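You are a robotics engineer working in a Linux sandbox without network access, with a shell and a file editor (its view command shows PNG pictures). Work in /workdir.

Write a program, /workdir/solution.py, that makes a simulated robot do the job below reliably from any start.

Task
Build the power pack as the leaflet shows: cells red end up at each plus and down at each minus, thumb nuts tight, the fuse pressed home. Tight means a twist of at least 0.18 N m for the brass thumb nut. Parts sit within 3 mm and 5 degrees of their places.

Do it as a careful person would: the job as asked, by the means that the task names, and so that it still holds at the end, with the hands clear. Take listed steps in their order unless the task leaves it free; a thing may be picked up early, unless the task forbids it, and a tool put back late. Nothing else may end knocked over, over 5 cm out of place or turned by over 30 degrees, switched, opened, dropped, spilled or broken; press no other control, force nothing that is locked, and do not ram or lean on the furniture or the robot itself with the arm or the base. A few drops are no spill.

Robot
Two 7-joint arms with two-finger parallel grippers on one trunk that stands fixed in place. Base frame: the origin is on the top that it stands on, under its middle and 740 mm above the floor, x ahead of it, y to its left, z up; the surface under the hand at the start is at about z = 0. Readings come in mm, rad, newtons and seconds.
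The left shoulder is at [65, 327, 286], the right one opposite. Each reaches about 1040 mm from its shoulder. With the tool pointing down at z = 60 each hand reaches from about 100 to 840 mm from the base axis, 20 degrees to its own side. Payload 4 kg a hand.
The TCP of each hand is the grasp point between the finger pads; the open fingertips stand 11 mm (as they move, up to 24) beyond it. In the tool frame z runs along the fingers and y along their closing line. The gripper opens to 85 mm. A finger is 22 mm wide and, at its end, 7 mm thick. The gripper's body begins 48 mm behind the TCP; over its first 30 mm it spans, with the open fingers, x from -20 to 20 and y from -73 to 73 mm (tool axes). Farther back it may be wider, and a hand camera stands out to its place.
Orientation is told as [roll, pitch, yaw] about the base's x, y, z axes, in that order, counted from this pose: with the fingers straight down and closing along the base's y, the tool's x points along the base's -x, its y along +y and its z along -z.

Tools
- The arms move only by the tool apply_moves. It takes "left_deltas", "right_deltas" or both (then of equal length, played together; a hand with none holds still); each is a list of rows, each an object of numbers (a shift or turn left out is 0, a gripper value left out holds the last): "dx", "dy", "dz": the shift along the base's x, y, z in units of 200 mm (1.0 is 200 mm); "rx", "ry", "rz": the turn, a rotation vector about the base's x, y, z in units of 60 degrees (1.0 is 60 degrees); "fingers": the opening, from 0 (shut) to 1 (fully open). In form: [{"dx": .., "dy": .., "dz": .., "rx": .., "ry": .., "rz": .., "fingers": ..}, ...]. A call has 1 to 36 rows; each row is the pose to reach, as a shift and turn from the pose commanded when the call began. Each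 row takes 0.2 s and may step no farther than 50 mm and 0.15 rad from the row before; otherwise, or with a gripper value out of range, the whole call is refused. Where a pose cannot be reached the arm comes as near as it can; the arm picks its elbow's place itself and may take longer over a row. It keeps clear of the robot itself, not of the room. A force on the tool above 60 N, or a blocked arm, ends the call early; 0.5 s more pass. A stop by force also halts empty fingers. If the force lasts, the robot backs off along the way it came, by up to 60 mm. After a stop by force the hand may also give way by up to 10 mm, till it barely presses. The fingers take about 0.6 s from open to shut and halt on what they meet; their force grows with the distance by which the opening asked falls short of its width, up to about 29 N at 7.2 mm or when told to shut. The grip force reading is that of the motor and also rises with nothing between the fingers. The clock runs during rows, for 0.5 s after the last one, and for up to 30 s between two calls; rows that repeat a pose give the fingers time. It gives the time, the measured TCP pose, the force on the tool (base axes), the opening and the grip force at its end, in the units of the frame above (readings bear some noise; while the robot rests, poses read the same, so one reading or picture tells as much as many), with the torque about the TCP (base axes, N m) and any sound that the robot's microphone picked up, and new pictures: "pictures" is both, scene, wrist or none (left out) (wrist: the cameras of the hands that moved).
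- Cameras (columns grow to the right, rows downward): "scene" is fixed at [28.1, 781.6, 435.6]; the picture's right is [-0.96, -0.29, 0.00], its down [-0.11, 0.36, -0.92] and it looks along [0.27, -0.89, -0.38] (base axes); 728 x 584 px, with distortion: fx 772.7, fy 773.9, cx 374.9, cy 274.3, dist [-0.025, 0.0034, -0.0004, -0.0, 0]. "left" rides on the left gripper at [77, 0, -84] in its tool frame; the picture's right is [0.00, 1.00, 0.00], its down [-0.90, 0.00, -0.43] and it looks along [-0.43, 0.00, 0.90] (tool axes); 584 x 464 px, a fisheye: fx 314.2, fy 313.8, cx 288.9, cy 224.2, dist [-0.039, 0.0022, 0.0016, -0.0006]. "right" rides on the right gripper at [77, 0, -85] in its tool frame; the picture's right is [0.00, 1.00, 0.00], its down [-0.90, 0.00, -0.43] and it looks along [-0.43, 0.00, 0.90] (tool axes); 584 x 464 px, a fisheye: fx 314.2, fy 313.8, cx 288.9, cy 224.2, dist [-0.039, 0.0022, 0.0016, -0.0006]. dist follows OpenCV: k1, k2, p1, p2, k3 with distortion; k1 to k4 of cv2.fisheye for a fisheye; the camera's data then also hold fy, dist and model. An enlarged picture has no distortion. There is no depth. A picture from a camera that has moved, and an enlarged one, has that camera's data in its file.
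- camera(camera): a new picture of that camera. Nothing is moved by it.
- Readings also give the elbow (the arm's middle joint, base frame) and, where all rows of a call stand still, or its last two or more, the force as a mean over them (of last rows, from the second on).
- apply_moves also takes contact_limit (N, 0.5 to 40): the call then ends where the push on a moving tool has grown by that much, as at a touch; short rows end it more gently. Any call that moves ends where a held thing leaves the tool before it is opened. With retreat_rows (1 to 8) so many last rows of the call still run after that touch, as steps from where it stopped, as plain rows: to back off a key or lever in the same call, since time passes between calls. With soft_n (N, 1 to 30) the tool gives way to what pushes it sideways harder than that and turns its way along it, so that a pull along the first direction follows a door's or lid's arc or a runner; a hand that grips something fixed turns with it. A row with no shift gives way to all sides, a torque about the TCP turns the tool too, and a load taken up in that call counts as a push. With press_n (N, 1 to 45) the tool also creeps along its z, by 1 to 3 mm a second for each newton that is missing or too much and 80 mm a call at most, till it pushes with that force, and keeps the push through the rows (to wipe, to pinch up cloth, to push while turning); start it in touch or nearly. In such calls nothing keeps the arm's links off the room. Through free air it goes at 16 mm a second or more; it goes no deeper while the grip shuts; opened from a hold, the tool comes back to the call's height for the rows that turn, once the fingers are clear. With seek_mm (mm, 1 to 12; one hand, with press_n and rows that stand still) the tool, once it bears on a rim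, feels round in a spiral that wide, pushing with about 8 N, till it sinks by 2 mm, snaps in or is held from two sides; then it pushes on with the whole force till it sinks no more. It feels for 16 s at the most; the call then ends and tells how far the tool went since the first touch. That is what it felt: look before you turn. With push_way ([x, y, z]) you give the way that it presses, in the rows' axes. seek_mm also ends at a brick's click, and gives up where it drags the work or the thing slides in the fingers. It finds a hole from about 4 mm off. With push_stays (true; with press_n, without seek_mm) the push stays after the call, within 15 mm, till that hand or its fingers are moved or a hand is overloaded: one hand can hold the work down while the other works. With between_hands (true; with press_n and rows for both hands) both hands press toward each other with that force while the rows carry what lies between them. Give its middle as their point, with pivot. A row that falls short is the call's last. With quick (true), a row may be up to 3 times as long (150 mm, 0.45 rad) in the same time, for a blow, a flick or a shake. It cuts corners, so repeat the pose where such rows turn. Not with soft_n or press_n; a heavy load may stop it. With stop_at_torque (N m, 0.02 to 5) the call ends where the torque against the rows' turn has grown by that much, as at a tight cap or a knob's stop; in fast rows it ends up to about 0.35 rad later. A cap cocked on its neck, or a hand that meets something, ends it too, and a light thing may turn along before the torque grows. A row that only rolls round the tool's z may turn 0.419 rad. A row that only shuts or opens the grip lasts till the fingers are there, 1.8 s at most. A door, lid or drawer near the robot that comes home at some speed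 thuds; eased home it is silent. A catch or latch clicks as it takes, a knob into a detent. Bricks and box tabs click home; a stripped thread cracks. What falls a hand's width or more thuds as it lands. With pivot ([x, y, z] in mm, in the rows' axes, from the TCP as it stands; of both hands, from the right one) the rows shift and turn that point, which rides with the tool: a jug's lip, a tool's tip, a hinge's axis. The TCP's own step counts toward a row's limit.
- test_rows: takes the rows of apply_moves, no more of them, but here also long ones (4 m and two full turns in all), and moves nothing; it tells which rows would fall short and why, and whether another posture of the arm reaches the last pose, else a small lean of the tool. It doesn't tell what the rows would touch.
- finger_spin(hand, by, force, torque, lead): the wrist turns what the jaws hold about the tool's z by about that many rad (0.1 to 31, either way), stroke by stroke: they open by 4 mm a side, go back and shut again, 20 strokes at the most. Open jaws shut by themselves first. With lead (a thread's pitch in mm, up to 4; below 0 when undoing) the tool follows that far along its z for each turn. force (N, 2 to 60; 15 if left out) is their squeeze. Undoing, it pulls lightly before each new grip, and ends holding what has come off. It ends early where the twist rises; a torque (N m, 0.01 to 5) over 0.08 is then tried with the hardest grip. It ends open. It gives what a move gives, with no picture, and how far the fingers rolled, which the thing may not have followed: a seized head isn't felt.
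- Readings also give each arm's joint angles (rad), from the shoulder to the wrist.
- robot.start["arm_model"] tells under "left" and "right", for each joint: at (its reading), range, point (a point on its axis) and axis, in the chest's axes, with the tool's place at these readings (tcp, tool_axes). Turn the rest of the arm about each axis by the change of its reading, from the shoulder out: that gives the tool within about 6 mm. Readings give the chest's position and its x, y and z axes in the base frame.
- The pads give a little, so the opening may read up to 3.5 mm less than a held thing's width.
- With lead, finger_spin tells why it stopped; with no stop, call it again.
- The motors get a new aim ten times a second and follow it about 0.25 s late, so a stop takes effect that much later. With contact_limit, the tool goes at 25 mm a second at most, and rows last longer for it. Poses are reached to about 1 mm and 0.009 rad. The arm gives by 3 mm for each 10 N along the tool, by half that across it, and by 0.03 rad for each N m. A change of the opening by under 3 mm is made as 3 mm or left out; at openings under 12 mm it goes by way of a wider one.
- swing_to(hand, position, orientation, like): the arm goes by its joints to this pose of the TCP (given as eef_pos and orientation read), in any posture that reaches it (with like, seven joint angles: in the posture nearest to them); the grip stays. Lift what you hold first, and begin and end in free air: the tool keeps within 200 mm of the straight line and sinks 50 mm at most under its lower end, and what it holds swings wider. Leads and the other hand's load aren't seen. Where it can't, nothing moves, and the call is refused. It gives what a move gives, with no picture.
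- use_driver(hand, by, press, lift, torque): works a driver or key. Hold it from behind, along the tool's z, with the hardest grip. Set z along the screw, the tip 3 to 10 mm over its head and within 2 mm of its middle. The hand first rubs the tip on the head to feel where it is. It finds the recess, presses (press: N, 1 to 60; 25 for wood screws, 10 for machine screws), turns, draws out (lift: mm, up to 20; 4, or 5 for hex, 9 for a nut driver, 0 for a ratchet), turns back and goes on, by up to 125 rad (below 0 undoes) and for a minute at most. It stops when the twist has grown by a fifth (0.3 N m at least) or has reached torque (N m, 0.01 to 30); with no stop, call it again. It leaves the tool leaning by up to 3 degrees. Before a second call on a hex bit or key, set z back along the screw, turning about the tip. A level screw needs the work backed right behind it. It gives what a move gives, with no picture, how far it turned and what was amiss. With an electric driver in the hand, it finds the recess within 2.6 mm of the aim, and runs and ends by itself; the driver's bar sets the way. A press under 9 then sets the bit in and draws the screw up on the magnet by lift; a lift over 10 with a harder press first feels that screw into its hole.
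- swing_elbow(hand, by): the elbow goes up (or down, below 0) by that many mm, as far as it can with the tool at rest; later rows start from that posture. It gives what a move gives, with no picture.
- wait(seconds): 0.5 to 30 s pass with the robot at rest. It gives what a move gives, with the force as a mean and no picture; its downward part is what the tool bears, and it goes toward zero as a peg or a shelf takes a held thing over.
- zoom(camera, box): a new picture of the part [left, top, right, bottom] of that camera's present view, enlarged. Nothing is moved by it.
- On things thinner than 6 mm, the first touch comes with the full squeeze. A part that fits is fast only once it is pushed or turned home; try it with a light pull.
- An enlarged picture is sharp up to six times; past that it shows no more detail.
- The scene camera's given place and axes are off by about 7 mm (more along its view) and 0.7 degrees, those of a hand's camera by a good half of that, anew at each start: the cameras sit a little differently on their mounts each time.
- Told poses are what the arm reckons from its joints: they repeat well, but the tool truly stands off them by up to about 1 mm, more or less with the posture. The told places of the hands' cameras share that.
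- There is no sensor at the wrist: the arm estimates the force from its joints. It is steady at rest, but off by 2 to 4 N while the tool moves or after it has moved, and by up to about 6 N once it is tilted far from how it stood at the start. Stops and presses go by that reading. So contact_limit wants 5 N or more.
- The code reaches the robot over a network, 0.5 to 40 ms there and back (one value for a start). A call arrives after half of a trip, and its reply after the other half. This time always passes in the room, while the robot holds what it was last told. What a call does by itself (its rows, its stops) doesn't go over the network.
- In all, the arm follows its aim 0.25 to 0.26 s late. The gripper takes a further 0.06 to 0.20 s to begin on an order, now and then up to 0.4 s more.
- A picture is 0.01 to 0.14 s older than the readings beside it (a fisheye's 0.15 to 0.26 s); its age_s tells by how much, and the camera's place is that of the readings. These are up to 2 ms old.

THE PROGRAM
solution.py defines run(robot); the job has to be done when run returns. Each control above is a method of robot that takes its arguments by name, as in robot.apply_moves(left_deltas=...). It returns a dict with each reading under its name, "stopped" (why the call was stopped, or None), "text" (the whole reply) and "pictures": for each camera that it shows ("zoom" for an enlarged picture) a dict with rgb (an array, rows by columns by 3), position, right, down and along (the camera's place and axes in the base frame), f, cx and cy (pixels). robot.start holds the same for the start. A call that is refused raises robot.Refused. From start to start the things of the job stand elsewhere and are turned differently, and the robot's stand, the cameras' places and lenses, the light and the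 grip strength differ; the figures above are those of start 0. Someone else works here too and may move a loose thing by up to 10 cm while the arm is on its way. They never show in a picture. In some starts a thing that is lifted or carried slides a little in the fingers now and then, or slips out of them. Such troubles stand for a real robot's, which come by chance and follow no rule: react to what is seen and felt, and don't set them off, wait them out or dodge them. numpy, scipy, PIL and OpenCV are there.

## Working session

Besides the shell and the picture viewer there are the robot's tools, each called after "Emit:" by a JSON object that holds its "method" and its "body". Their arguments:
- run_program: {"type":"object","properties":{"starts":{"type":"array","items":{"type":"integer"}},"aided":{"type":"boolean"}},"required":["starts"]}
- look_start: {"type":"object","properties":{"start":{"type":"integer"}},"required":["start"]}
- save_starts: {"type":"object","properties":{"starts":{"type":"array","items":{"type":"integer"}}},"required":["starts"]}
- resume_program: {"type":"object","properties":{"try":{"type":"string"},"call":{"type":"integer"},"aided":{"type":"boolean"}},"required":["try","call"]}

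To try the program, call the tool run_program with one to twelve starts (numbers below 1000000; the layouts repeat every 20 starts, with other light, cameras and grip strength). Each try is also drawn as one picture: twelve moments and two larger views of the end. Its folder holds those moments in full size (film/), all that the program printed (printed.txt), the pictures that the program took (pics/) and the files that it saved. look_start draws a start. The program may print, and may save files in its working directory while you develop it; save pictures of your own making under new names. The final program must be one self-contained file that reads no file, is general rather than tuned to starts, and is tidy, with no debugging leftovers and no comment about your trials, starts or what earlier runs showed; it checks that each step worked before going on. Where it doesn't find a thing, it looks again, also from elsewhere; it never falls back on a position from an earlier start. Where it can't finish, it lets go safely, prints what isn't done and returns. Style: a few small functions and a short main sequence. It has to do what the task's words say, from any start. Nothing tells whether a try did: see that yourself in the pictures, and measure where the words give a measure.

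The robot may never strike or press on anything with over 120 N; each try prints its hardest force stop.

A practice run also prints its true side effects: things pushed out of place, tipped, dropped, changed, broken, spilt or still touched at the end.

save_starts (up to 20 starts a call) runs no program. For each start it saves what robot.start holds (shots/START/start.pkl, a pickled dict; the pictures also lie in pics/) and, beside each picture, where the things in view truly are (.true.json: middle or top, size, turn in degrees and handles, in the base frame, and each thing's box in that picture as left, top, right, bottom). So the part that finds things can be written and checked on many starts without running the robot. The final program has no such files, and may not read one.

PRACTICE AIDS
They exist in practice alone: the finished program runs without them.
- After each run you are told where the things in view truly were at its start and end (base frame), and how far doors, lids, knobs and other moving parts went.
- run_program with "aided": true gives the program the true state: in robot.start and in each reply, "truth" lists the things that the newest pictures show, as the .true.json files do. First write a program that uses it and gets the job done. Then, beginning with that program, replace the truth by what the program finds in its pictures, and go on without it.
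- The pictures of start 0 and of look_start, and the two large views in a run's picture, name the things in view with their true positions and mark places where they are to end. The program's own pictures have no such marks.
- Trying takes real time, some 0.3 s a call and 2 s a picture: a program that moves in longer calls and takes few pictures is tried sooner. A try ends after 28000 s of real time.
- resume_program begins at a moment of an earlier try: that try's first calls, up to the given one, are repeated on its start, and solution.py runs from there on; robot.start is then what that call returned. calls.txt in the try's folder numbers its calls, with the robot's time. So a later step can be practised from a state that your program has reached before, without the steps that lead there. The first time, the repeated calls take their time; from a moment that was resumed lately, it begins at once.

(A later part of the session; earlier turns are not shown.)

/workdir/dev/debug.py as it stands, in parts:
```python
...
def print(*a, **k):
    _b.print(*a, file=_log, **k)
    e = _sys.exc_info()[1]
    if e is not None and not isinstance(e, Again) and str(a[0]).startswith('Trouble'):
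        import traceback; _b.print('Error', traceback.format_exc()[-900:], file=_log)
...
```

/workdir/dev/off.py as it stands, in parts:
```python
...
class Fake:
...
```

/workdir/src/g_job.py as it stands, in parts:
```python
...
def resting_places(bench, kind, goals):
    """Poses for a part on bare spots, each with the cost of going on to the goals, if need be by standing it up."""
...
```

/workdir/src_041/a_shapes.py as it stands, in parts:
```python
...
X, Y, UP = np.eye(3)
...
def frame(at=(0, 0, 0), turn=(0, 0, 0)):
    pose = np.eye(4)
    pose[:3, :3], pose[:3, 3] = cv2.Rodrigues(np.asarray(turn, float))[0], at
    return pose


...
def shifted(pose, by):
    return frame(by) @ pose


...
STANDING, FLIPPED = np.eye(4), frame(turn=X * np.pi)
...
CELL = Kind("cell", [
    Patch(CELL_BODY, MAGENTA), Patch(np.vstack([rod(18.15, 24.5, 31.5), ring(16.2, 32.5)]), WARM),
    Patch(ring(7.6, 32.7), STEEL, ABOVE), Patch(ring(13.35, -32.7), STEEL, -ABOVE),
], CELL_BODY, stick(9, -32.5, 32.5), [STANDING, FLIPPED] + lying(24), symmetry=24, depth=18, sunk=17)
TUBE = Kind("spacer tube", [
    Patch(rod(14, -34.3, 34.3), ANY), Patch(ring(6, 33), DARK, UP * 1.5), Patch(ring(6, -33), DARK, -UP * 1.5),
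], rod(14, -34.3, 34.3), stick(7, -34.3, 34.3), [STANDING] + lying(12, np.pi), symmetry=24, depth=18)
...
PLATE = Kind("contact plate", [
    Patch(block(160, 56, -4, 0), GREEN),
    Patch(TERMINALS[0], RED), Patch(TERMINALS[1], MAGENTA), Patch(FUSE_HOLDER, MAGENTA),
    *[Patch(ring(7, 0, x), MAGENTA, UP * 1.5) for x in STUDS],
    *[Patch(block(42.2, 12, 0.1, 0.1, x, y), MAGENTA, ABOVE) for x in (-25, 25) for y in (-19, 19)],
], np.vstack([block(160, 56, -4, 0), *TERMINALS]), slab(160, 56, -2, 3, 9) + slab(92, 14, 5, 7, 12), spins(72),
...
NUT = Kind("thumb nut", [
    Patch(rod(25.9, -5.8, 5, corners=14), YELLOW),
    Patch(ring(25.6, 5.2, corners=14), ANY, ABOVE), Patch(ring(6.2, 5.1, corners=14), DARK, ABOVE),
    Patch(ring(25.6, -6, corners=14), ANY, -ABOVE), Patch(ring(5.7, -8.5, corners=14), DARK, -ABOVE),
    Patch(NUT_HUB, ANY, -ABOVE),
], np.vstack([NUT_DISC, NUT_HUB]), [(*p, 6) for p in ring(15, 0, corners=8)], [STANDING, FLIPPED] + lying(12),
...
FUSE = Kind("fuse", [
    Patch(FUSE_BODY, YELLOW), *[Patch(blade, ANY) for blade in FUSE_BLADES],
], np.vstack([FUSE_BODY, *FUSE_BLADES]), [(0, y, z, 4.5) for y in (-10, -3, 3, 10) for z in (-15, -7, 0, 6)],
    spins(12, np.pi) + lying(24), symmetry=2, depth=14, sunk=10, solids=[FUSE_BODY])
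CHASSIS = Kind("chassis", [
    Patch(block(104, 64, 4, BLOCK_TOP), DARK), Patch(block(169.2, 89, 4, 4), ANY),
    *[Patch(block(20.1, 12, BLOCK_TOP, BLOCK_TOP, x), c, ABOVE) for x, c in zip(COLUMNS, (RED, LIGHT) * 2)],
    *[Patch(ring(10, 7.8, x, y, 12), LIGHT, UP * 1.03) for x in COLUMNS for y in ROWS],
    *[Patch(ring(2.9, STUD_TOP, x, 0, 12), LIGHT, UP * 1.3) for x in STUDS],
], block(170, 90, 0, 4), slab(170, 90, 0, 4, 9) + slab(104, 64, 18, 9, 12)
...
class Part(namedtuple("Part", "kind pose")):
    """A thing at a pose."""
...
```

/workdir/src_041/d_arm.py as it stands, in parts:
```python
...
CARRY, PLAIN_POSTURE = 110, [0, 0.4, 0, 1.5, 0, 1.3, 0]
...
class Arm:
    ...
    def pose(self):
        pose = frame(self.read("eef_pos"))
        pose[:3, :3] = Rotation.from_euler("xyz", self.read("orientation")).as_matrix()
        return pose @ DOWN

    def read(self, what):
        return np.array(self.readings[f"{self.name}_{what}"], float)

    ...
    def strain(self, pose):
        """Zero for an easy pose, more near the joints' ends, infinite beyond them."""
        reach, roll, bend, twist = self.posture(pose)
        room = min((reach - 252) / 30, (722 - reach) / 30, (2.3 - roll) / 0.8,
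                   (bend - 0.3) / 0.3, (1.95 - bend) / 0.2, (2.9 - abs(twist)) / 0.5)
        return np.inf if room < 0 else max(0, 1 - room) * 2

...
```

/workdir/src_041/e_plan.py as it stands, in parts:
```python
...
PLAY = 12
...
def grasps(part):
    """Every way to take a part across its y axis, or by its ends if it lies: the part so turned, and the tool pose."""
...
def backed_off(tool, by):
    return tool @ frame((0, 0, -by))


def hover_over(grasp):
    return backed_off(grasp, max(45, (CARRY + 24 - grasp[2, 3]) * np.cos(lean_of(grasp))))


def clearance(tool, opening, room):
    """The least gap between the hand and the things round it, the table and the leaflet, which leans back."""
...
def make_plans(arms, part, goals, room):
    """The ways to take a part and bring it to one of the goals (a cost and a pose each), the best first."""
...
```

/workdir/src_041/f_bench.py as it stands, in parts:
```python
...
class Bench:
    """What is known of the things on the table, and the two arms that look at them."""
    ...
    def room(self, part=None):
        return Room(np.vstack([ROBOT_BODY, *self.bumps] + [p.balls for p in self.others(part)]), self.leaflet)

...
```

```bash
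cd /workdir; cat src/g_job.py; cat dev/debug.py dev/exp15.py dev/build.sh
```

```text
# ---------------------------------------------------------------- the job

STROKE, PITCH = 3 * 2 * np.pi / 14, 0.8
NUT_STARTED, NUT_HOME = PLATE_TOP + 14.5, PLATE_TOP + 9.7
FUSE_SEAT = frame((0, 0, PLATE_TOP + 20.6), UP * np.pi / 2)


def resting_places(bench, kind, goals):
    """Poses for a part on bare spots, each with the cost of going on to the goals, if need be by standing it up."""
    room, places = bench.room(), []
    spots = [spot for spot in bench.spots if gap(np.array([[*spot, 0]]), room.balls) > 50]
    stable = [rest for rest in kind.rests if not (kind is FUSE and Part(kind, rest).upright)]
    for spot in spots[::len(spots) // 5 + 1]:
        stages = []
        for part in (Part(kind, shifted(rest, spot)) for rest in stable[:1] + stable[1::2]):
            onward = make_plans(bench.arms, part, goals if part.upright else goals + stages, room) if goals else []
            poses = [(onward[0].cost + 2 if onward else 60, part.pose @ turn) for turn in kind.turns]
            places += poses
            stages += poses if onward and part.upright else []
    return places


def first_plan(bench, part, goals):
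    """The best plan for a part that the arm can follow."""
    for plan in make_plans(bench.arms, part, goals, bench.room(part))[:60:2]:
        arm = plan.arm
        bench.call_on(arm)
        there, on = arm.route(arm.aim, hover_over(plan.grasp), 150), arm.route(plan.grasp, plan.end, 170)
        if arm.can_follow(there + [plan.grasp] * 3 + on + [plan.end] * 3):
            return plan
    return None


def choose(bench, kind, goals):
    """Picks a part that has fallen on the pack, or else the one that needs the least turning.

    Gives a plan that takes it to a goal or, failing that, to a better place.
    """
    parts = sorted((p for p in bench.loose if p.kind is kind), key=lambda p: -round(p.pose[2, 2] * goals[0][1][2, 2]))
    parts = [part for part in parts if bench.is_over_pack(part.at)] or parts
    if not parts:
        raise Again(f"no {kind.name} is to be seen")
    for by_stages in (False, True):
        ends = resting_places(bench, kind, goals) if by_stages else goals
        for part in parts:
            plan = first_plan(bench, part, ends)
            if plan:
                return plan
    bench.bumps.clear()
    bench.misses.append(parts[0])
    raise Again(f"no {kind.name} is within reach")


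def confirmed_plan(bench, kind, goals):
    """A plan for a part whose pose a close look has confirmed."""
    plan, seen = choose(bench, kind, goals), []
    while not any(apart(plan.part.pose, part.pose) < 0.01 for part in seen):
        plan.arm.travel(hover_over(plan.grasp))
        seen.append(bench.measure(plan.arm, plan.part))
        plan = choose(bench, kind, goals)
    return plan


def fetch(bench, kind, goals):
    """Takes a part and lifts it. Where the fingers meet something else, that place is noted."""
    _, arm, part, grasp, _ = confirmed_plan(bench, kind, goals)
    held = Part(kind, inv(grasp) @ part.pose)
    opening = held.span + PLAY
    arm.grip(opening)
    arm.travel(hover_over(grasp))
    arm.reach(backed_off(grasp, (max(part.top, 25) - grasp[2, 3] + 28) / np.cos(lean_of(grasp))))
    if arm.feel(grasp, 7) < 3.5:
        arm.grip(0)
    if not arm.holds(held):
        if arm.read("grip_width") > held.span:
            tips = [(x, y * (opening / 2 + 3.5), fingertip(opening)) for x in (-7, 7) for y in (-1, 1)]
            bench.bumps += [(*tip, 3) for tip in apply(arm.pose, tips)]
        arm.grip(opening)
        raise Again(f"the fingers did not close on the {kind.name}")
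    bench.forget(part)
    arm.held = Part(kind, inv(arm.pose) @ part.pose)
    arm.held.pose[1, 3] = held.pose[1, 3]
    arm.rise()
    bench.measure_held(arm)
    return arm


def best_placing(bench, arm, goals):
    options = placings(arm, arm.held, goals, bench.room())
    return min(options, key=lambda option: option[0] + detour(arm, option[1]), default=(0, None))[1]


def let_go(arm):
    arm.grip(arm.read("grip_width") + 9)
    arm.held = None
    arm.rise()


def put_down(bench, arm, goals=()):
    """Sets the held part on a bare spot."""
    kind = arm.held.kind
    tool = best_placing(bench, arm, resting_places(bench, kind, goals))
    if tool is None:
        raise Again(f"there is no way to put the {kind.name} down")
    arm.travel(shifted(tool, UP * 40))
    arm.feel(shifted(tool, UP * -8), 6)
    bench.loose.insert(0, Part(kind, arm.pose @ arm.held.pose))
    bench.spots = [spot for spot in bench.spots if norm((spot - bench.loose[0].at)[:2]) > 30]
    let_go(arm)


def carry_to(bench, kind, seat):
    """Brings a part of this kind over its seat, by way of a bare spot if need be. Gives the arm and the turned seat."""
    goals = [(0, bench.chassis.pose @ seat @ turn) for turn in kind.turns]
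    if bench.busy_arm.held and (bench.attempt % 2 == 0 or not bench.busy_arm.holds(bench.busy_arm.held)):
        put_down(bench, bench.busy_arm, goals)
    for _ in range(4):
        arm = bench.busy_arm if bench.busy_arm.held else fetch(bench, kind, goals)
        tool = best_placing(bench, arm, goals)
        if tool is not None:
            arm.travel(shifted(tool, UP * (arm.height(tool) + 8 - tool[2, 3])))
            return arm, inv(bench.chassis.pose) @ tool @ arm.held.pose
        put_down(bench, arm, goals)
    raise Again(f"the {kind.name} cannot be brought to its seat")


def line_up(bench, arm, seat, entry):
    """Measures the seat and the held part, and brings it to where it enters. Gives the tool's pose at the seat."""
    hover, kind = arm.aim, arm.held.kind
    if kind is PLATE:
        arm.reach(hover @ frame((0, 75, 0)))
    bench.measure_pack(arm)
    if kind is PLATE:
        arm.reach(hover)
    if kind is NUT:
        studs = Part(STUD_TIPS, bench.chassis.pose)
        view = bench.look(arm, studs, rod(20, PLATE_TOP, STUD_TOP, seat[0, 3]))
        bench.chassis = Part(CHASSIS, fit(view, studs, (2, 2, 0.01, 0.001, 0.001, 0.001), 2).part.pose)
    bench.measure_held(arm)
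    nudge = apply(spin(2.4 * bench.attempt), X * 1.2 * (bench.attempt > 3))
    tool = shifted(bench.chassis.pose @ seat @ inv(arm.held.pose), nudge)
    arm.reach(shifted(tool, UP * (entry + 3)), contact_limit=14)
    return tool


def install(bench, kind, seat, entry):
    """Sets a part on its seat, which it enters over the last `entry` mm."""
    arm, seat = carry_to(bench, kind, seat)
    tool = line_up(bench, arm, seat, entry)
    if arm.feel(shifted(tool, UP * -2), 7) > 2 + entry / 2:
        raise Again(f"the {kind.name} does not go in")
    let_go(arm)
    bench.fitted.append((kind, seat))
    bench.check_seated(arm, kind, seat)


def stand_over(bench, place, turns, swing=0.0):
    """Brings an upright hand over a place on the pack, in a turn from which it can swing both ways."""
    def cost(option):
        arm, tool = option[0], bench.chassis.pose @ frame(place) @ option[1]
        poses = [shifted(tool, UP * 50) @ spin(angle) for angle in np.linspace(-swing, swing, 5)]
        return awkwardness(arm, poses, 40, bench.room()) + detour(arm, tool)

    arm, turn = min(product(bench.arms, [DOWN @ turn for turn in turns]), key=cost)
    bench.call_on(arm)
    arm.travel(shifted(bench.chassis.pose @ frame(place) @ turn, UP * 60))
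    bench.measure_pack(arm)
    return arm, bench.chassis.pose @ frame(place) @ turn


def run_down(arm, square):
    """Spins a nut down in strokes that clear the terminals, until two in a row stop at the torque."""
    stops = 0
    for _ in range(45):
        stroke = STROKE / 2 if stops else STROKE
        arm.reach(square @ spin(-stroke / 2))
        reply = arm.call("finger_spin", hand=arm.name, by=stroke, force=15, torque=0.22, lead=PITCH)
        arm.aim, stops = arm.pose, stops + 1 if "torque" in (reply["stopped"] or "") else 0
        if stops == 2:
            return
    raise Again("the nut does not come tight")


def tighten(bench, x):
    """Screws a nut down, then gives it a last firm turn while pressing on it, so that the pack cannot turn along."""
    arm, tool = stand_over(bench, (x, 0, PLATE_TOP + 6.5), spins(2), STROKE / 2)
    square = backed_off(tool, fingertip(NUT.width))
    arm.grip(38)
    arm.reach(shifted(square, UP * 20))
    if arm.feel(square, 7) > 3.5:
        raise Again("the fingers met something on the way to the nut")
    run_down(arm, square)
    arm.reach(square @ spin(-0.35))
    arm.grip(0)
    arm.move(shifted(arm.aim, UP * -4))
    arm.follow(line(arm.aim, arm.aim @ spin(0.9), turn_step=0.03), stop_at_torque=0.4)
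    arm.grip(38)
    arm.rise()
    bench.check_seated(arm, NUT, frame((x, 0, NUT_HOME)))


def fit_nut(bench, x):
    seat = frame((x, 0, NUT_STARTED))
    if not bench.adopt(NUT, seat):
        install(bench, NUT, seat, STUD_TOP + 9.7 - NUT_STARTED)
    tighten(bench, x)


def find_slot(arm, tool, across):
    """Dabs the fuse's blades on the holder, side by side, till they sink a little deeper than on its rim."""
    rim = 0
    for offset in (2.4, 0, 1.2, -1.2, 2.4, -2.4, 0.6, -0.6, 1.8, -1.8, 3.6, -3.6, 4.8, -4.8):
        goal = shifted(tool, across * offset)
        arm.reach(shifted(goal, UP * 13))
        height = arm.feel(goal, 6)
        rim = max(rim, height)
        if 2.2 < rim - height < 5 and height > 1.5:
            return goal
        arm.reach(shifted(goal, UP * 13))
    raise Again("the fuse does not find its slot")


def plug_fuse(bench):
    """Pushes the fuse in, and lets go only once it has snapped in or withstands a light pull."""
    arm, seat = carry_to(bench, FUSE, FUSE_SEAT)
    tool = find_slot(arm, line_up(bench, arm, seat, 10), (bench.chassis.pose @ seat)[:3, 0])
    arm.move(shifted(tool, UP * -16), 8, contact_limit=24)
    if "snap" not in arm.readings["text"]:
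        arm.move(arm.pose)
        if not arm.move(shifted(arm.aim, UP * 9), 8, contact_limit=6):
            raise Again("the fuse does not snap in")
        arm.move(shifted(arm.aim, UP * -6), 8, contact_limit=10)
    let_go(arm)
    bench.fitted.append((FUSE, seat))


def press_fuse(bench):
    """Presses the fuse home with the shut fingertips."""
    arm, tool = stand_over(bench, apply(FUSE_SEAT, UP * 10.6), spins(12))
    touch = backed_off(tool, fingertip(0))
    arm.grip(0)
    arm.reach(shifted(touch, UP * 12))
    arm.move(shifted(touch, UP * -16), 4, contact_limit=30)
    arm.reach(shifted(touch, UP * 40), 12)
    arm.grip(60)
    bench.check_seated(arm, FUSE, FUSE_SEAT)


def fit_fuse(bench):
    if not bench.adopt(FUSE, FUSE_SEAT):
        plug_fuse(bench)
    press_fuse(bench)


def set_up(bench):
    for arm in bench.arms:
        bench.calibrate(arm)
    bench.survey()


def clear_away(bench):
    for arm in sorted(bench.arms, key=lambda arm: arm.parked):
        if arm.held:
            put_down(bench, arm)
        bench.park(arm)


def recover(bench):
    """After a mishap: lifts the hand clear and finds out anew where things are."""
    arm = bench.busy_arm
    if arm.read("grip_width") < 3:
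        arm.held = None
    elif not arm.held:
        arm.grip(arm.read("grip_width") + 4)
    arm.rise()
    if not arm.held:
        arm.grip(85)
    bench.find_pack(arm)
    if not arm.held:
        bench.survey()


def insist(bench, action, *arguments):
    """Does a step, anew after each mishap; tells whether it worked in the end."""
    fitted = list(bench.fitted)
    for attempt in range(14):
        bench.attempt, bench.fitted = attempt, list(fitted)
        try:
            if attempt:
                recover(bench)
            action(bench, *arguments)
            return True
        except (Again, ValueError, IndexError, cv2.error) as trouble:
            print(f"Trouble: {trouble}.")
    return False


def steps():
    """The leaflet's steps in their order: a name, an action and its arguments."""
    yield "finding the parts", set_up
    for sign, attitude, columns in (("plus", STANDING, COLUMNS[::2]), ("minus", FLIPPED, COLUMNS[1::2])):
        for x, y in product(columns, ROWS):
            yield f"a cell at {sign}", install, CELL, frame((x, y, 40.3)) @ attitude, BLOCK_TOP - 7.5
    for x in STUDS:
        yield "a spacer tube", install, TUBE, frame((x, 0, 38.3)), STUD_TOP - 4
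    yield "the contact plate", install, PLATE, frame((0, 0, PLATE_TOP)), STUD_TOP - PLATE_TOP + 4
    for x in STUDS:
        yield "a thumb nut", fit_nut, x
    yield "the fuse", fit_fuse


def run(robot):
    bench, to_do = Bench(robot), list(steps())
    while to_do and insist(bench, *to_do[0][1:]):
        to_do.pop(0)
    insist(bench, clear_away)
    if to_do:
        print("Not done:", "; ".join(step[0] for step in to_do))


# ======================= development layer =======================
import time as _time, pickle as _pickle, sys as _sys
np.set_printoptions(suppress=True, precision=2, linewidth=200)
_T = {'t': 0, 'truth': None, 'n': 0, 'pics': [], 'calls': 0}
import builtins as _b
_log = open('log.txt', 'w', buffering=1)
def print(*a, **k):
    _b.print(*a, file=_log, **k)
    e = _sys.exc_info()[1]
    if e is not None and not isinstance(e, Again) and str(a[0]).startswith('Trouble'):
        import traceback; _b.print('Error', traceback.format_exc()[-900:], file=_log)
_call = Arm.call
def _logged(self, control, **a):
    _T['calls'] += 1
    try: r = _call(self, control, **a)
    except Again as e:
        print('  !!', control, e); raise
    if r.get('truth'): _T['truth'] = r['truth']
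    if control == 'test_rows':
        if 'short' in r['text']: print('  test_rows', self.name, r['text'][:230])
    elif control in ('wait', 'zoom', 'camera') and not _T.get('all'): pass
    elif 'time' in r:
        rows = a.get(self.name + '_deltas', [])
        opts = {k: v for k, v in a.items() if 'deltas' not in k and k != 'hand'}
        known = ('time', 'left_', 'right_', 'chest')
        extra = [l for l in r['text'].split('\n') if not l.startswith(known) and 'joints allow' not in l]
        extra = [l.replace('the force on the tool', 'F')[:150] for l in extra]
        if control == 'swing_elbow': extra = [self.read('joint angles'), self.read('elbow')]
        print(f"  #{_T['calls']} {r['time']:.1f} {self.name[0]} {control[:5]} n{len(rows)} {opts or ''} p{self.read('eef_pos')} o{np.degrees(self.read('orientation')).round(1)} F{self.read('force')} M{self.read('moment')} w{self.read('grip_width')}/{self.read('gripper_force')} q{self.read('joint angles').round(1)}", *extra)
    return r
Arm.call = _logged
_fit = fit
def fit(view, part, spread, reach=4, floor=-10, basis=np.eye(4)):
    f = _fit(view, part, spread, reach, floor, basis)
    if _T.get('quiet'): return f
    d = inv(basis)[:3, :3] @ (f.part.at - part.at); w = inv(basis)[:3, :3] @ turn_between(part.pose, f.part.pose)
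    _T['n'] += 1
    print(f"  fit{_T['n']} {part.kind.name} s={f.score:.2f} at{f.part.at} d{d} turn{np.degrees(w).round(1)} z{f.part.pose[:3,2]}")
    ims = []
    for m in [f.source]:
        view = m.view; im = view.data['rgb'][:, :, ::-1].copy()
        try:
            pts = outline(view, part.kind, f.part.pose)[0]; world = apply(f.part.pose, pts); px = view.project(world)
            for u, ok in zip(px, view.shows(world, px) & (world[:, 2] > floor)):
                cv2.circle(im, tuple(int(np.clip(x, -999, 999) * 16) for x in u), 14, (0, 0, 255) if ok else (255, 0, 0), -1, cv2.LINE_AA, 4)
            for u in m.edges[abs(m.misfit(f.part.pose, view.pose)) < max(0.35, m.size)]: cv2.circle(im, tuple(int(x * 16) for x in u), 16, (0, 255, 0), -1, cv2.LINE_AA, 4)
        except Exception as e: print('draw', e)
        ims.append(cv2.resize(im, (int(im.shape[1] * 584 / im.shape[0]), 584)))
    cv2.imwrite(f"fit{_T['n']:03d}.jpg", np.hstack(ims))
    return f
_KINDS = {k.name: k for k in (CELL, TUBE, PLATE, NUT, FUSE, CHASSIS)}
def _save(b, name):
    enc = lambda p: p and (p.kind.name, p.pose)
    _pickle.dump(dict(loose=[enc(p) for p in b.loose], fitted=[(k.name, s) for k, s in b.fitted], chassis=enc(b.chassis), leaflet=b.leaflet, spots=b.spots,
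        arms=[(a.mount, enc(a.held), a.parked) for a in b.arms]), open(f'{name}.pkl', 'wb'))
    print('SAVED', name, 'at call', _T['calls'])
def _load(b, path):
    d = _pickle.load(open(path, 'rb')); dec = lambda p: p and Part(_KINDS[p[0]], p[1])
    b.loose = [dec(p) for p in d['loose']]; b.fitted = [(_KINDS[k], s) for k, s in d['fitted']]; b.chassis = dec(d['chassis'])
    b.leaflet, b.spots = d.get('leaflet', X * 500), d.get('spots', [])
    for a, (m, h, p) in zip(b.arms, d['arms']): a.mount, a.held, a.parked = m, dec(h), p
_insist = insist
def insist(bench, action, *arguments):
    k = _T['step'] = _T.get('step', -1) + 1
    print(f'STEP {k} {action.__name__} {arguments[0].name if arguments and hasattr(arguments[0], "name") else ""} real {_time.time() - _T["t0"]:.0f}')
    _save(bench, f'step{k:02d}')
    return _insist(bench, action, *arguments)
_T['t0'] = _time.time()
_survey = Bench.survey
def _s(self):
    _survey(self)
    print('SURVEY leaflet', self.leaflet, 'spots', len(self.spots), [(p.kind.name[:4], *p.at[:2].astype(int).tolist(), round(p.pose[2, 2])) for p in self.loose])
Bench.survey = _s
_first_plan = first_plan
def first_plan(bench, part, goals):
    t = _time.time(); p = _first_plan(bench, part, goals)
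    print('  PLAN', part.kind.name, part.at, goals[0][1][:3, 3] if goals else None, p and (p.arm.name, round(float(p.cost), 2), 'lean', round(np.degrees(lean_of(p.grasp))), round(np.degrees(lean_of(p.end)))), f'{_time.time() - t:.1f}s')
    return p
_feel = Arm.feel
def _f(self, goal, force):
    r = _feel(self, goal, force); print(f'  FEEL left {r:.1f}'); return r
Arm.feel = _f
_check_seated = Bench.check_seated
def _i(self, arm, kind, seat):
    r = False
    try: _check_seated(self, arm, kind, seat); r = True
    finally:
        at = (self.chassis.pose @ seat)[:3, 3]
        t = min([t for t in _T['truth'] or [] if kind.name in t.get('name', '')] or [{}], key=lambda t: norm(np.array(t.get('centre', (0, 0, 0))) - at))
        print('  SEATED', kind.name, r, 'at', at, 'up' if seat[2, 2] > 0 else 'down', 'truth', t.get('name'), t.get('centre'), t.get('tilt'))
Bench.check_seated = _i
_solve = solve_mount
def solve_mount(fits, told):
    m, e = _solve(fits, told); d = inv(told) @ m; print('  MOUNT', d[:3, 3], turn_between(np.eye(4), d) * 1000, round(e, 2)); return m, e
def _resume(robot, folder, first, last=99, skip=(), saved=None):
    """goes on from the state saved before a step"""
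    bench = Bench(robot); _load(bench, f'/workdir/runs/{folder}/step{saved or first:02d}.pkl')
    bench.surveys = 1
    for k, step in enumerate(steps()):
        _T['step'] = k - 1
        if first <= k <= last and k not in skip and not insist(bench, *step[1:]): break
    _save(bench, 'end')
    return bench
def _truth_parts(truth):
    out = []
    for t in truth:
        c = np.array(t['centre'], float); yaw = np.radians(t['yaw']); n = t['name']
        if 'chassis' in n: out.append(Part(CHASSIS, frame([c[0], c[1], 0], UP * yaw)))
        elif n == 'pack cell' and t['tilt'] in (0, 180): out.append(Part(CELL, frame(c - [0, 0, .5]) @ (FLIPPED if t['tilt'] else np.eye(4))))
        elif 'tube' in n: out.append(Part(TUBE, frame(c)))
        elif 'plate' in n: out.append(Part(PLATE, frame([c[0], c[1], c[2] - 4], UP * yaw)))
        elif 'nut' in n: out.append(Part(NUT, frame(c + [0, 0, 2])))
        elif 'fuse' in n:
            P = frame(c, UP * yaw) @ frame(turn=X * np.radians(t['tilt'])) @ spin(np.pi / 2) @ frame((0, 0, 4.6))
            out.append(Part(FUSE, P))
    return out
_T['held'] = []
_fit_held = fit_held
def fit_held(view, held):
    f = _fit_held(view, held); new = inv(view.tool) @ f.part.pose
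    print('  HELD', held.kind.name, f's={f.score:.2f}', 'd', new[:3, 3] - held.at, 'turn', np.degrees(turn_between(held.pose, new)).round(1))
    t = [t for t in _T['truth'] or [] if held.kind.name in t.get('name', '')]
    _T['held'].append(dict(kind=held.kind.name, pose=held.pose, tool=view.tool, mount=inv(view.tool) @ view.pose, score=f.score, new=new, step=_T.get('step'), truth=t,
        cam={k: view.data[k] for k in ('position', 'f', 'cx', 'cy')}, n=_T['n']))
    _pickle.dump(_T['held'], open('held.pkl', 'wb'))
    return f
_way_round = way_round
def way_round(view, part):
    r = _way_round(view, part)
    if part.kind in RED_MARKS:
        marks, turn = RED_MARKS[part.kind]
        n = min((part.pose, part.pose @ turn), key=lambda p: norm(apply(p, marks) - view.at)); pts = apply(n, marks); px = view.project(pts)
        red = read_off(blurred(view, 1), px[view.shows(pts, px)]) @ RED
        print('  RED', part.kind.name, f'{np.median(red) if len(red) else np.nan:.2f} n{len(red)}', 'kept' if r is part else 'TURNED')
    return r
# development only: lets go of carried parts at random moments
_play = Arm.play
_P = {'cell': 0.05, 'spacer tube': 0.2, 'contact plate': 0.3, 'thumb nut': 0.15, 'fuse': 0.15}
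def _p(self, poses, opening=None, **options):
    if 'rng' not in _T: _T['rng'] = np.random.default_rng(int(abs(self.mount[:3, 3]).sum() * 1e4)); _T['drops'] = {}
    rng, step = _T['rng'], _T.get('step')
    if self.held and len(poses) >= 4 and not options and opening is None and self.read('grip_width') > 3 and _T['drops'].get(step, 0) < 1 and rng.random() < _P[self.held.kind.name]:
        _T['drops'][step] = _T['drops'].get(step, 0) + 1
        k = rng.integers(1, len(poses)); rows = self.rows(poses[:k + 3])
        for row in rows[self.name + '_deltas'][k:]: row['fingers'] = float((self.read('grip_width') + 3) / 85)
        self.call('apply_moves', **rows); self.aim = self.pose; _play(self, [self.aim], 0)
        print('  INJECTED: the held thing left the tool', self.held.kind.name, poses[k][:3, 3])
        return 'injected drop'
    return _play(self, poses, opening, **options)
Arm.play = _p
#!/bin/bash
# build.sh [extra files]: concatenates the sources (and the development files given) into solution.py
cd /workdir; cat src/[a-z]_*.py > solution.py
for f in "$@"; do cat dev/$f >> solution.py; done
python3 -m py_compile solution.py && wc -l solution.py; date
```

```bash
cd /workdir; ls runs | tail -30; cat dev/t115.py dev/t114.py dev/off.py dev/key.sh dev/surv2.py
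```

```text
039_start105
039_start106
039_start107
039_start108
039_start109
040_start109
041_start103
041_start105
041_start108
041_start109
041_start110
041_start111
041_start112
041_start113
041_start114
041_start115
041_start116
041_start117
042_start120
042_start121
042_start122
042_start123
042_start124
042_start125
042_start126
042_start127
042_start128
042_start129
042_start130
042_start131
exec(open('/workdir/dev/off.py').read())
D='/workdir/runs/041_start115/'
st=pickle.load(open(D+'step08.pkl','rb')); K={k.name:k for k in (CELL,TUBE,PLATE,NUT,FUSE,CHASSIS)}
b=Bench(Fake(15)); b.chassis=Part(CHASSIS,st['chassis'][1]); b.fitted=[(K[k],s) for k,s in st['fitted']]
b.leaflet,b.spots=st['leaflet'],st['spots']; rest=[Part(K[k],q) for k,q in st['loose'] if k!='cell']
goals=[(0,b.chassis.pose@frame((37.5,18,40.3))@FLIPPED@t) for t in CELL.turns]
allspots=list(b.spots)
for name,pose in [(f'lying{i}',shifted(CELL.rests[2+i],(410,63,0))) for i in range(0,24,4)]+[('up',shifted(CELL.rests[0],(410,63,0)))]:
    b.spots=list(allspots); out=[name]; t=time.time()
    for k in range(5):
        part=Part(CELL,pose); b.loose=rest+[part]
        p=make_plans(b.arms,part,goals,b.room(part))
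        if p: out.append(f'direct {p[0].cost:.0f}'); break
        p=make_plans(b.arms,part,resting_places(b,CELL,goals),b.room(part))
        if not p: out.append('NONE'); break
        p=p[0]; pose=p.end@inv(p.grasp)@p.part.pose; out.append(f'{p.cost:.0f}->{pose[:2,3].round()} z{pose[2,2]:.0f}')
        b.spots=[s for s in b.spots if norm((s-pose[:3,3])[:2])>30]
    print(*out,f'{time.time()-t:.0f}s',sep=' | ')
exec(open('/workdir/dev/off.py').read())
import re
D='/workdir/runs/041_start114/'
st=pickle.load(open(D+'step04.pkl','rb')); K={k.name:k for k in (CELL,TUBE,PLATE,NUT,FUSE,CHASSIS)}
b=Bench.__new__(Bench); b.chassis=Part(CHASSIS,st['chassis'][1]); b.fitted=[(K[k],s) for k,s in st['fitted']]
pics={int(os.path.basename(j).split('_')[0]):j[:-5] for j in glob.glob(D+'pics/*_zoom.json')}
for at,arm,guess in (((392.3,243,133.3),1,Part(CELL,frame((392.5,242.5,40.5)))),((384.6,234.5,133.2),1,Part(CELL,frame((385,235,17.15))@lying(24)[3])),((392.1,242.4,134),0,Part(CELL,frame((392.5,242.5,40.5))))):
    for n,p in sorted(pics.items()):
        d=json.load(open(p+'.json')); told=axes(d['position'],unit(d['down']),unit(d['along']))@inv(NOMINAL)
        if norm(told[:3,3]-at)<3.5:
            pic=load_pic(p); told[:3,3]=at; v=View(pic,told,st['arms'][arm][0])
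            b.loose=[Part(K[k],q) for k,q in st['loose'] if norm(q[:2,3]-(392,242))>5]
            v.behind([o.body for o in b.others() if o.kind not in (CHASSIS,PLATE)])
            t=time.time(); f=b.identify(v,guess); print(n,round(f.score,2),f.part.at,f.part.pose[:3,2],round(time.time()-t,1))
"""offline harness: loads the sources without running"""
import glob,pickle,json,sys,os,time
import numpy as np
np.set_printoptions(suppress=True, precision=2, linewidth=200)
src=''.join(open(f).read() for f in sorted(glob.glob('/workdir/src/[a-z]_*.py')))
open('/tmp/all.py','w').write(src)
exec(compile(src,'/tmp/all.py','exec'))
class Fake:
    class Refused(Exception): pass
    def __init__(s,n): s.start=pickle.load(open(f'/workdir/shots/{n}/start.pkl','rb'))
    def camera(s,camera): return {'pictures':s.start['pictures']}
def load_pic(path):
    d=json.load(open(path+'.json')); d['rgb']=cv2.imread(path+'.png')[:,:,::-1]
    return d
NOMINAL=axes((77,0,-84.5),unit([-.9,0,-.43]),unit([-.43,0,.9]))
def pic_view(pic,mount):
    told=axes(pic["position"], unit(pic["down"]), unit(pic["along"]))
    return View(pic,told@inv(NOMINAL),NOMINAL@mount if norm(mount[:3,3])<30 else mount)
#!/bin/bash
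# key.sh try step [width]: the key lines of one step
grep -n "^STEP\|Trouble\|SURVEY\|PLAN\|HELD\|INJECTED\|SEATED\|FEEL" runs/$1/log.txt | sed -n "/STEP $2 /,/STEP $(($2+1)) /p" | sed 's/ *\] */] /g; s/\[ */[/g; s/  */ /g; s/SURVEY leaflet [^]]*\]/SURVEY/' | cut -c1-${3:-130}
"""all surveys of a try, redone offline"""
exec(open('/workdir/dev/off.py').read())
import re
K={k.name:k for k in (CELL,TUBE,PLATE,NUT,FUSE,CHASSIS)}
def surveys(folder):
    L=open(folder+'/log.txt').read().split('\n'); steps_=[]; 
    for l in L:
        if l.startswith('STEP'): s=int(l.split()[1])
        if l.startswith('SURVEY'): steps_.append((max(s,1),l))
    names=sorted(glob.glob(folder+'/pics/*.json'),key=lambda p:int(os.path.basename(p).split('_')[0])); run=[]; groups=[]
    for n in names[3:]:
        k=os.path.basename(n)[:-5].split('_')[1]
        run=run+[n] if k in('left','right') and json.load(open(n))['position'][2]>340 else []
        ks=[os.path.basename(r)[:-5].split('_')[1] for r in run[-6:]]
        if len(ks)==6 and len(set(ks[:3]))==1 and len(set(ks[3:]))==1 and ks[0]!=ks[3]: groups.append(run[-6:]); run=[]
    for i,(g,(s,l)) in enumerate(zip(groups,steps_)):
        st=pickle.load(open(folder+'/step%02d.pkl'%s,'rb')); mounts={'left':st['arms'][0][0],'right':st['arms'][1][0]}; views=[]
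        for n in g:
            v=pic_view(load_pic(n[:-5]),mounts[os.path.basename(n)[:-5].split('_')[1]])
            tool=v.tool; views.append(v.behind(apply(tool,hand_blocks(84)[:5]),60))
        b=Bench.__new__(Bench); b.chassis=Part(CHASSIS,st['chassis'][1]); b.fitted=[(K[k],x) for k,x in st['fitted']]; b.misses=[]; b.surveys=i+1; b.loose=[]
        yield b,views,s,l
def report(b,views):
    t=time.time(); b.leaflet=find_leaflet(views); b.loose=[]; out=[]
    for kind,needed in NEEDED.items():
        missing=needed-sum(f is kind for f,_ in b.fitted)
        if not missing: continue
        finds=cross_check([b.sightings(v,kind) for v in views]); row=[]
        for f in sorted(finds,key=b.doubt):
            if missing>-1 and b.is_vacant(f.part):
                missing-=1
                if missing>=0: b.loose.append(f.part)
                row.append('%s%d,%d,%d%s %.2f'%('|| ' if missing<0 else '',*f.part.at,'-ud'[round(f.part.pose[2,2])],-b.doubt(f)))
        out.append(kind.name[:4]+': '+'; '.join(row[-2:]))
    return '  '.join(out)+' %.0fs'%(time.time()-t)
if __name__=='__main__':
    for f in sys.argv[1:]:
        for b,views,s,l in surveys(f): print(f[-6:],s,report(b,views),flush=True)
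```

```bash
cd /workdir; dev/key.sh 042_start124 8 150 | head -30; grep -c Trouble runs/042_start124/log.txt; grep "^STEP" runs/042_start124/log.txt | tail -3; echo; grep "^STEP" runs/042_start128/log.txt | tail -3; grep "^STEP" runs/042_start129/log.txt | tail -3
```

```text
774:STEP 8 install cell real 1405
776: PLAN cell [82.5 225. 17.15] [182.22 -49.75 40.41] None 0.3s
777: PLAN cell [82.5 225. 17.15] [320. 40. 36.5] ('left', 21.74, 'lean', 30, 30) 8.5s
812: PLAN cell [75.36 226.87 9.17] [182.22 -49.75 40.41] None 0.3s
813: PLAN cell [75.36 226.87 9.17] [320. 40. 36.5] None 0.2s
814:Trouble: no cell is within reach.
827:SURVEY spots 49 [('cont', 418, -272, 1), ('cell', 90, 230, 0), ('fuse', 192, -215, 0), ('thum', 202, -375, 1), ('thum', 200, -137, 1), ('spac', 31
828: PLAN cell [90. 230. 17.15] [182.19 -49.96 39.98] None 0.4s
830: PLAN cell [90. 230. 17.15] [300. 60. 36.5] ('left', 16.53, 'lean', 42, 48) 11.9s
881: PLAN cell [75.52 226.59 9.17] [182.19 -49.96 39.98] None 0.1s
882: PLAN cell [75.52 226.59 9.17] [300. 60. 36.5] None 0.1s
883:Trouble: no cell is within reach.
896:SURVEY spots 49 [('cont', 414, -272, 1), ('cell', 70, 227, 0), ('fuse', 192, -212, 1), ('thum', 200, -372, 1), ('thum', 207, -132, 1), ('spac', 31
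897: PLAN cell [70. 227.5 17.15] [182.24 -50.22 40.07] None 0.2s
898: PLAN cell [70. 227.5 17.15] [300. 60. 36.5] ('right', 18.77, 'lean', 10, 10) 11.6s
940: PLAN cell [74.81 227.63 9.15] [182.24 -50.22 40.07] None 0.2s
941: PLAN cell [74.81 227.63 9.15] [300. 60. 36.5] None 0.1s
942:Trouble: no cell is within reach.
955:SURVEY spots 47 [('cont', 414, -272, 1), ('cell', 90, 225, 0), ('fuse', 195, -212, 1), ('thum', 202, -375, 1), ('thum', 207, -132, 1), ('spac', 31
956: PLAN cell [90. 225. 17.15] [181.1 -48.84 39.96] None 0.2s
957: PLAN cell [90. 225. 17.15] [320. 40. 36.5] ('left', 15.41, 'lean', 42, 48) 7.7s
1008: PLAN cell [75.64 227.02 9.18] [181.1 -48.84 39.96] None 0.1s
1009: PLAN cell [75.64 227.02 9.18] [320. 40. 36.5] None 0.1s
1010:Trouble: no cell is within reach.
1023:SURVEY spots 50 [('cont', 418, -272, 1), ('cell', 397, -230, -1), ('fuse', 192, -212, 0), ('thum', 200, -137, 1), ('thum', 200, -375, 1), ('spac'
1024: PLAN cell [397.5 -230. 40.5] [182.16 -50.36 39.86] ('right', 1.89, 'lean', 10, 10) 7.6s
1063:Trouble: the cell is not where it was.
1076:SURVEY spots 30 [('cont', 418, -272, 1), ('cell', 90, 225, 0), ('fuse', 192, -212, 1), ('thum', 202, -375, 1), ('thum', 205, -140, 1), ('spac', 3
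1077: PLAN cell [90. 225. 17.15] [181.23 -49.34 40.35] None 0.1s
1080: PLAN cell [90. 225. 17.15] [320. 40. 36.5] ('left', 15.38, 'lean', 42, 48) 9.1s
16
STEP 7 install cell real 1366
STEP 8 install cell real 1405
STEP 9 clear_away  real 3681

STEP 7 install cell real 2669
STEP 8 install cell real 2875
STEP 9 clear_away  real 4329
STEP 13 fit_nut  real 2610
STEP 14 fit_fuse  real 2891
STEP 15 clear_away  real 3280
```

```bash
cd /workdir; sed -n 800,813p runs/042_start124/log.txt | cut -c1-170; cat > dev/t124.py <<'E'
exec(open('/workdir/dev/off.py').read())
D='/workdir/runs/042_start124/'
st=pickle.load(open(D+'step08.pkl','rb')); K={k.name:k for k in (CELL,TUBE,PLATE,NUT,FUSE,CHASSIS)}
b=Bench(Fake(4)); b.chassis=Part(CHASSIS,st['chassis'][1]); b.fitted=[(K[k],s) for k,s in st['fitted']]
b.leaflet,b.spots=st['leaflet'],st['spots']; rest=[Part(K[k],q) for k,q in st['loose'] if k!='cell']
goals=[(0,b.chassis.pose@frame((37.5,18,40.3))@FLIPPED@t) for t in CELL.turns]
part=Part(CELL,frame((75.4,226.9,9.17),UP*np.radians(float(sys.argv[1])))@frame(turn=Y*np.pi/2)); b.loose=rest+[part]; room=b.room(part)
for arm in b.arms:
  for turned,g in grasps(part):
    held=Part(CELL,inv(g)@turned.pose)
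    way=[g, backed_off(g, 25), hover_over(g), shifted(g, UP * (CARRY - part.low))]
    s=[round(float(arm.strain(p)),1) for p in way]; c=[round(float(clearance(p,held.span+PLAY,room)),1) for p in way]
    if max(s)<np.inf: print(arm.name,g[:3,1].round(1),g[:3,2].round(2),s,c)
E
python3 dev/t124.py -4
```

```text
  fit540 cell s=0.06 at[ 76.47 197.29  40.5 ] d[-0.03  0.29 -0.  ] turn[ 0.   0.  -0.1] z[-0.  0. -1.]
  fit541 cell s=0.09 at[ 76.39 197.66  40.5 ] d[-0.11  0.66  0.  ] turn[0.  0.  0.3] z[-0.  0. -1.]
  fit542 cell s=0.07 at[ 76.39 198.12  40.5 ] d[-3.11  1.12  0.  ] turn[ 0.  -0.   0.6] z[ 0.  0. -1.]
  fit543 cell s=0.06 at[ 76.44 199.75  40.5 ] d[-1.56  0.15  0.  ] turn[ 0.   0.  -0.1] z[-0.  0. -1.]
  fit544 cell s=0.06 at[ 76.44 199.74  40.5 ] d[ 1.44  0.14 -0.  ] turn[ 0.   0.  -0.1] z[-0.  0. -1.]
  fit545 cell s=0.07 at[ 76.39 197.66  40.5 ] d[ 2.89  0.66 -0.  ] turn[ 0.  -0.   0.4] z[ 0.  0. -1.]
  fit546 cell s=0.08 at[ 76.31 195.24  40.5 ] d[1.31 0.84 0.  ] turn[ 0.  -0.   0.4] z[ 0.  0. -1.]
  fit547 cell s=0.07 at[ 76.4  195.14  40.5 ] d[-1.6   0.74  0.  ] turn[ 0.  -0.  -0.3] z[ 0.  0. -1.]
  fit548 cell s=0.06 at[ 76.53 198.58  40.5 ] d[ 0.14  0.93 -0.  ] turn[0.  0.  0.5] z[-0.  0. -1.]
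  fit549 cell s=0.16 at[ 76.2  197.67  40.52] d[-0.19  0.01  0.02] turn[ 0.3  4.7 -0. ] z[-0.08  0.   -1.  ]
  fit550 cell s=0.16 at[ 76.14 197.02  40.53] d[-0.36  0.02  0.03] turn[0.3 4.6 0. ] z[-0.08  0.   -1.  ]
  RED cell -0.06 n24 kept
  PLAN cell [ 75.36 226.87   9.17] [182.22 -49.75  40.41] None 0.3s
  PLAN cell [ 75.36 226.87   9.17] [320.   40.   36.5] None 0.2s
left [0.1 1.  0. ] [ 0.76 -0.05 -0.64] [1.3, 0.4, 0.0, 1.5] [-23.0, -6.9, 21.5, -17.2]
left [-0.1 -1.   0. ] [-0.67  0.05 -0.74] [0.9, 0.0, 0.0, 0.2] [-3.7, 14.8, 50.4, 9.6]
left [-0.1 -1.   0. ] [-0.76  0.05 -0.64] [0.0, 0.0, 0.0, 0.0] [-23.0, -6.9, 22.1, 16.4]
left [-1.   0.1 -0. ] [ 0.03  0.5  -0.87] [1.3, 0.3, 0.0, 0.0] [-10.3, -11.2, -11.6, -7.6]
left [-1.   0.1 -0. ] [ 0.05  0.67 -0.74] [0.0, 0.0, 0.0, 0.0] [-11.6, -11.6, -35.6, -11.6]
left [-1.   0.1 -0. ] [ 0.05  0.76 -0.64] [0.0, 0.0, 0.0, 0.0] [-27.0, -11.6, -33.0, -11.6]
right [0.1 1.  0. ] [ 0. -0. -1.] [0.0, 0.0, 0.0, 0.0] [-21.1, -21.1, -21.1, -21.1]
right [0.1 1.  0. ] [-0.17  0.01 -0.98] [0.0, 0.0, 0.0, 0.0] [-16.5, -15.2, -6.6, -17.8]
right [0.1 1.  0. ] [ 0.17 -0.01 -0.98] [0.0, 0.0, 0.0, 0.0] [-21.2, -21.2, -21.2, -21.2]
right [0.1 1.  0. ] [-0.34  0.02 -0.94] [0.0, 0.0, 0.0, 0.0] [-8.6, -4.2, 17.9, -10.7]
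right [0.1 1.  0. ] [ 0.34 -0.02 -0.94] [0.0, 0.0, 0.0, 0.0] [-21.2, -21.2, -15.5, -21.2]
right [0.1 1.  0. ] [-0.5   0.03 -0.87] [0.0, 0.0, 0.0, 0.0] [0.1, 8.9, 30.4, -1.6]
right [0.1 1.  0. ] [ 0.5  -0.03 -0.87] [0.0, 0.0, 0.0, 0.0] [-21.0, -19.9, -0.8, -21.2]
right [0.1 1.  0. ] [-0.67  0.05 -0.74] [0.0, 0.0, 0.0, 0.0] [6.0, 24.1, 46.3, 9.6]
right [0.1 1.  0. ] [ 0.67 -0.05 -0.74] [0.0, 0.0, 0.0, 0.0] [-18.3, -12.4, 17.8, -20.1]
right [0.1 1.  0. ] [-0.76  0.05 -0.64] [0.1, 0.0, 0.0, 0.0] [3.5, 19.5, 48.5, 16.4]
right [0.1 1.  0. ] [ 0.76 -0.05 -0.64] [0.0, 0.0, 0.0, 0.0] [-23.0, -6.9, 21.5, -17.2]
right [-0.1 -1.   0. ] [ 0. -0. -1.] [0.0, 0.0, 0.0, 0.0] [-21.1, -21.1, -21.1, -21.1]
right [-0.1 -1.   0. ] [ 0.17 -0.01 -0.98] [0.0, 0.0, 0.0, 0.0] [-21.2, -21.2, -21.2, -21.2]
right [-0.1 -1.   0. ] [-0.17  0.01 -0.98] [0.0, 0.0, 0.0, 0.0] [-16.5, -15.2, -6.6, -17.8]
right [-0.1 -1.   0. ] [ 0.34 -0.02 -0.94] [0.0, 0.0, 0.0, 0.0] [-21.2, -21.2, -15.5, -21.2]
right [-0.1 -1.   0. ] [-0.34  0.02 -0.94] [0.0, 0.0, 0.0, 0.0] [-8.6, -4.2, 17.9, -10.7]
right [-0.1 -1.   0. ] [ 0.5  -0.03 -0.87] [0.0, 0.0, 0.0, 0.0] [-21.0, -19.9, -0.8, -21.2]
right [-0.1 -1.   0. ] [-0.5   0.03 -0.87] [0.0, 0.0, 0.0, 0.0] [0.1, 8.9, 39.3, -1.6]
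right [-0.1 -1.   0. ] [ 0.67 -0.05 -0.74] [0.0, 0.0, 0.0, 0.0] [-18.3, -12.4, 17.8, -20.1]
right [-0.1 -1.   0. ] [-0.67  0.05 -0.74] [0.0, 0.0, 0.0, 0.0] [-3.7, 14.8, 50.4, 9.6]
right [-0.1 -1.   0. ] [ 0.76 -0.05 -0.64] [0.0, 0.0, 0.0, 0.0] [-16.6, -4.9, 21.5, -17.2]
right [-0.1 -1.   0. ] [-0.76  0.05 -0.64] [0.0, 0.0, 0.0, 0.0] [-23.0, -6.9, 22.1, 16.4]
right [ 1.  -0.1  0. ] [ 0. -0. -1.] [0.0, 0.0, 0.0, 0.0] [-52.0, -52.0, -52.0, -52.0]
right [ 1.  -0.1  0. ] [ 0.01  0.17 -0.98] [0.7, 0.4, 0.0, 0.0] [-42.6, -37.4, -22.7, -40.9]
right [ 1.  -0.1  0. ] [-0.01 -0.17 -0.98] [0.0, 0.0, 0.0, 0.0] [-52.0, -52.0, -52.0, -52.0]
right [ 1.  -0.1  0. ] [-0.02 -0.34 -0.94] [0.0, 0.0, 1.5, 0.0] [-52.0, -52.0, -52.0, -52.0]
```

```bash
cd /workdir; grep -n "at\[ *75.36" runs/042_start124/log.txt | head -3; cat >> dev/t124.py <<'E'
t=time.time(); ends=resting_places(b,CELL,goals); print(len(ends),time.time()-t)
P=make_plans(b.arms,part,ends,room); print(len(P),[(p.arm.name,round(p.cost,1)) for p in P[:5]])
E
python3 dev/t124.py -4 | tail -2;  python3 dev/t124.py 176 | tail -2; python3 dev/t124.py 4 | tail -2
```

```text
782:  fit522 cell s=0.86 at[ 75.36 226.87   9.17] d[ 0.02  0.15 -0.  ] turn[-0.  0. -0.] z[ 0.07  1.   -0.  ]
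785:  fit525 cell s=0.86 at[ 75.36 226.87   9.17] d[ 0.02  0.14 -0.  ] turn[-0.  0. -0.] z[ 0.07  1.   -0.  ]
1680 20.28856897354126
6 [('right', np.float64(26.5)), ('right', np.float64(26.5)), ('right', np.float64(27.1)), ('right', np.float64(32.0)), ('right', np.float64(32.6))]
1680 20.238949060440063
6 [('right', np.float64(14.2)), ('right', np.float64(14.2)), ('right', np.float64(14.2)), ('right', np.float64(15.8)), ('right', np.float64(15.8))]
1680 19.666396379470825
6 [('left', np.float64(21.7)), ('left', np.float64(22.3)), ('left', np.float64(22.4)), ('right', np.float64(32.7)), ('right', np.float64(33.2))]
```

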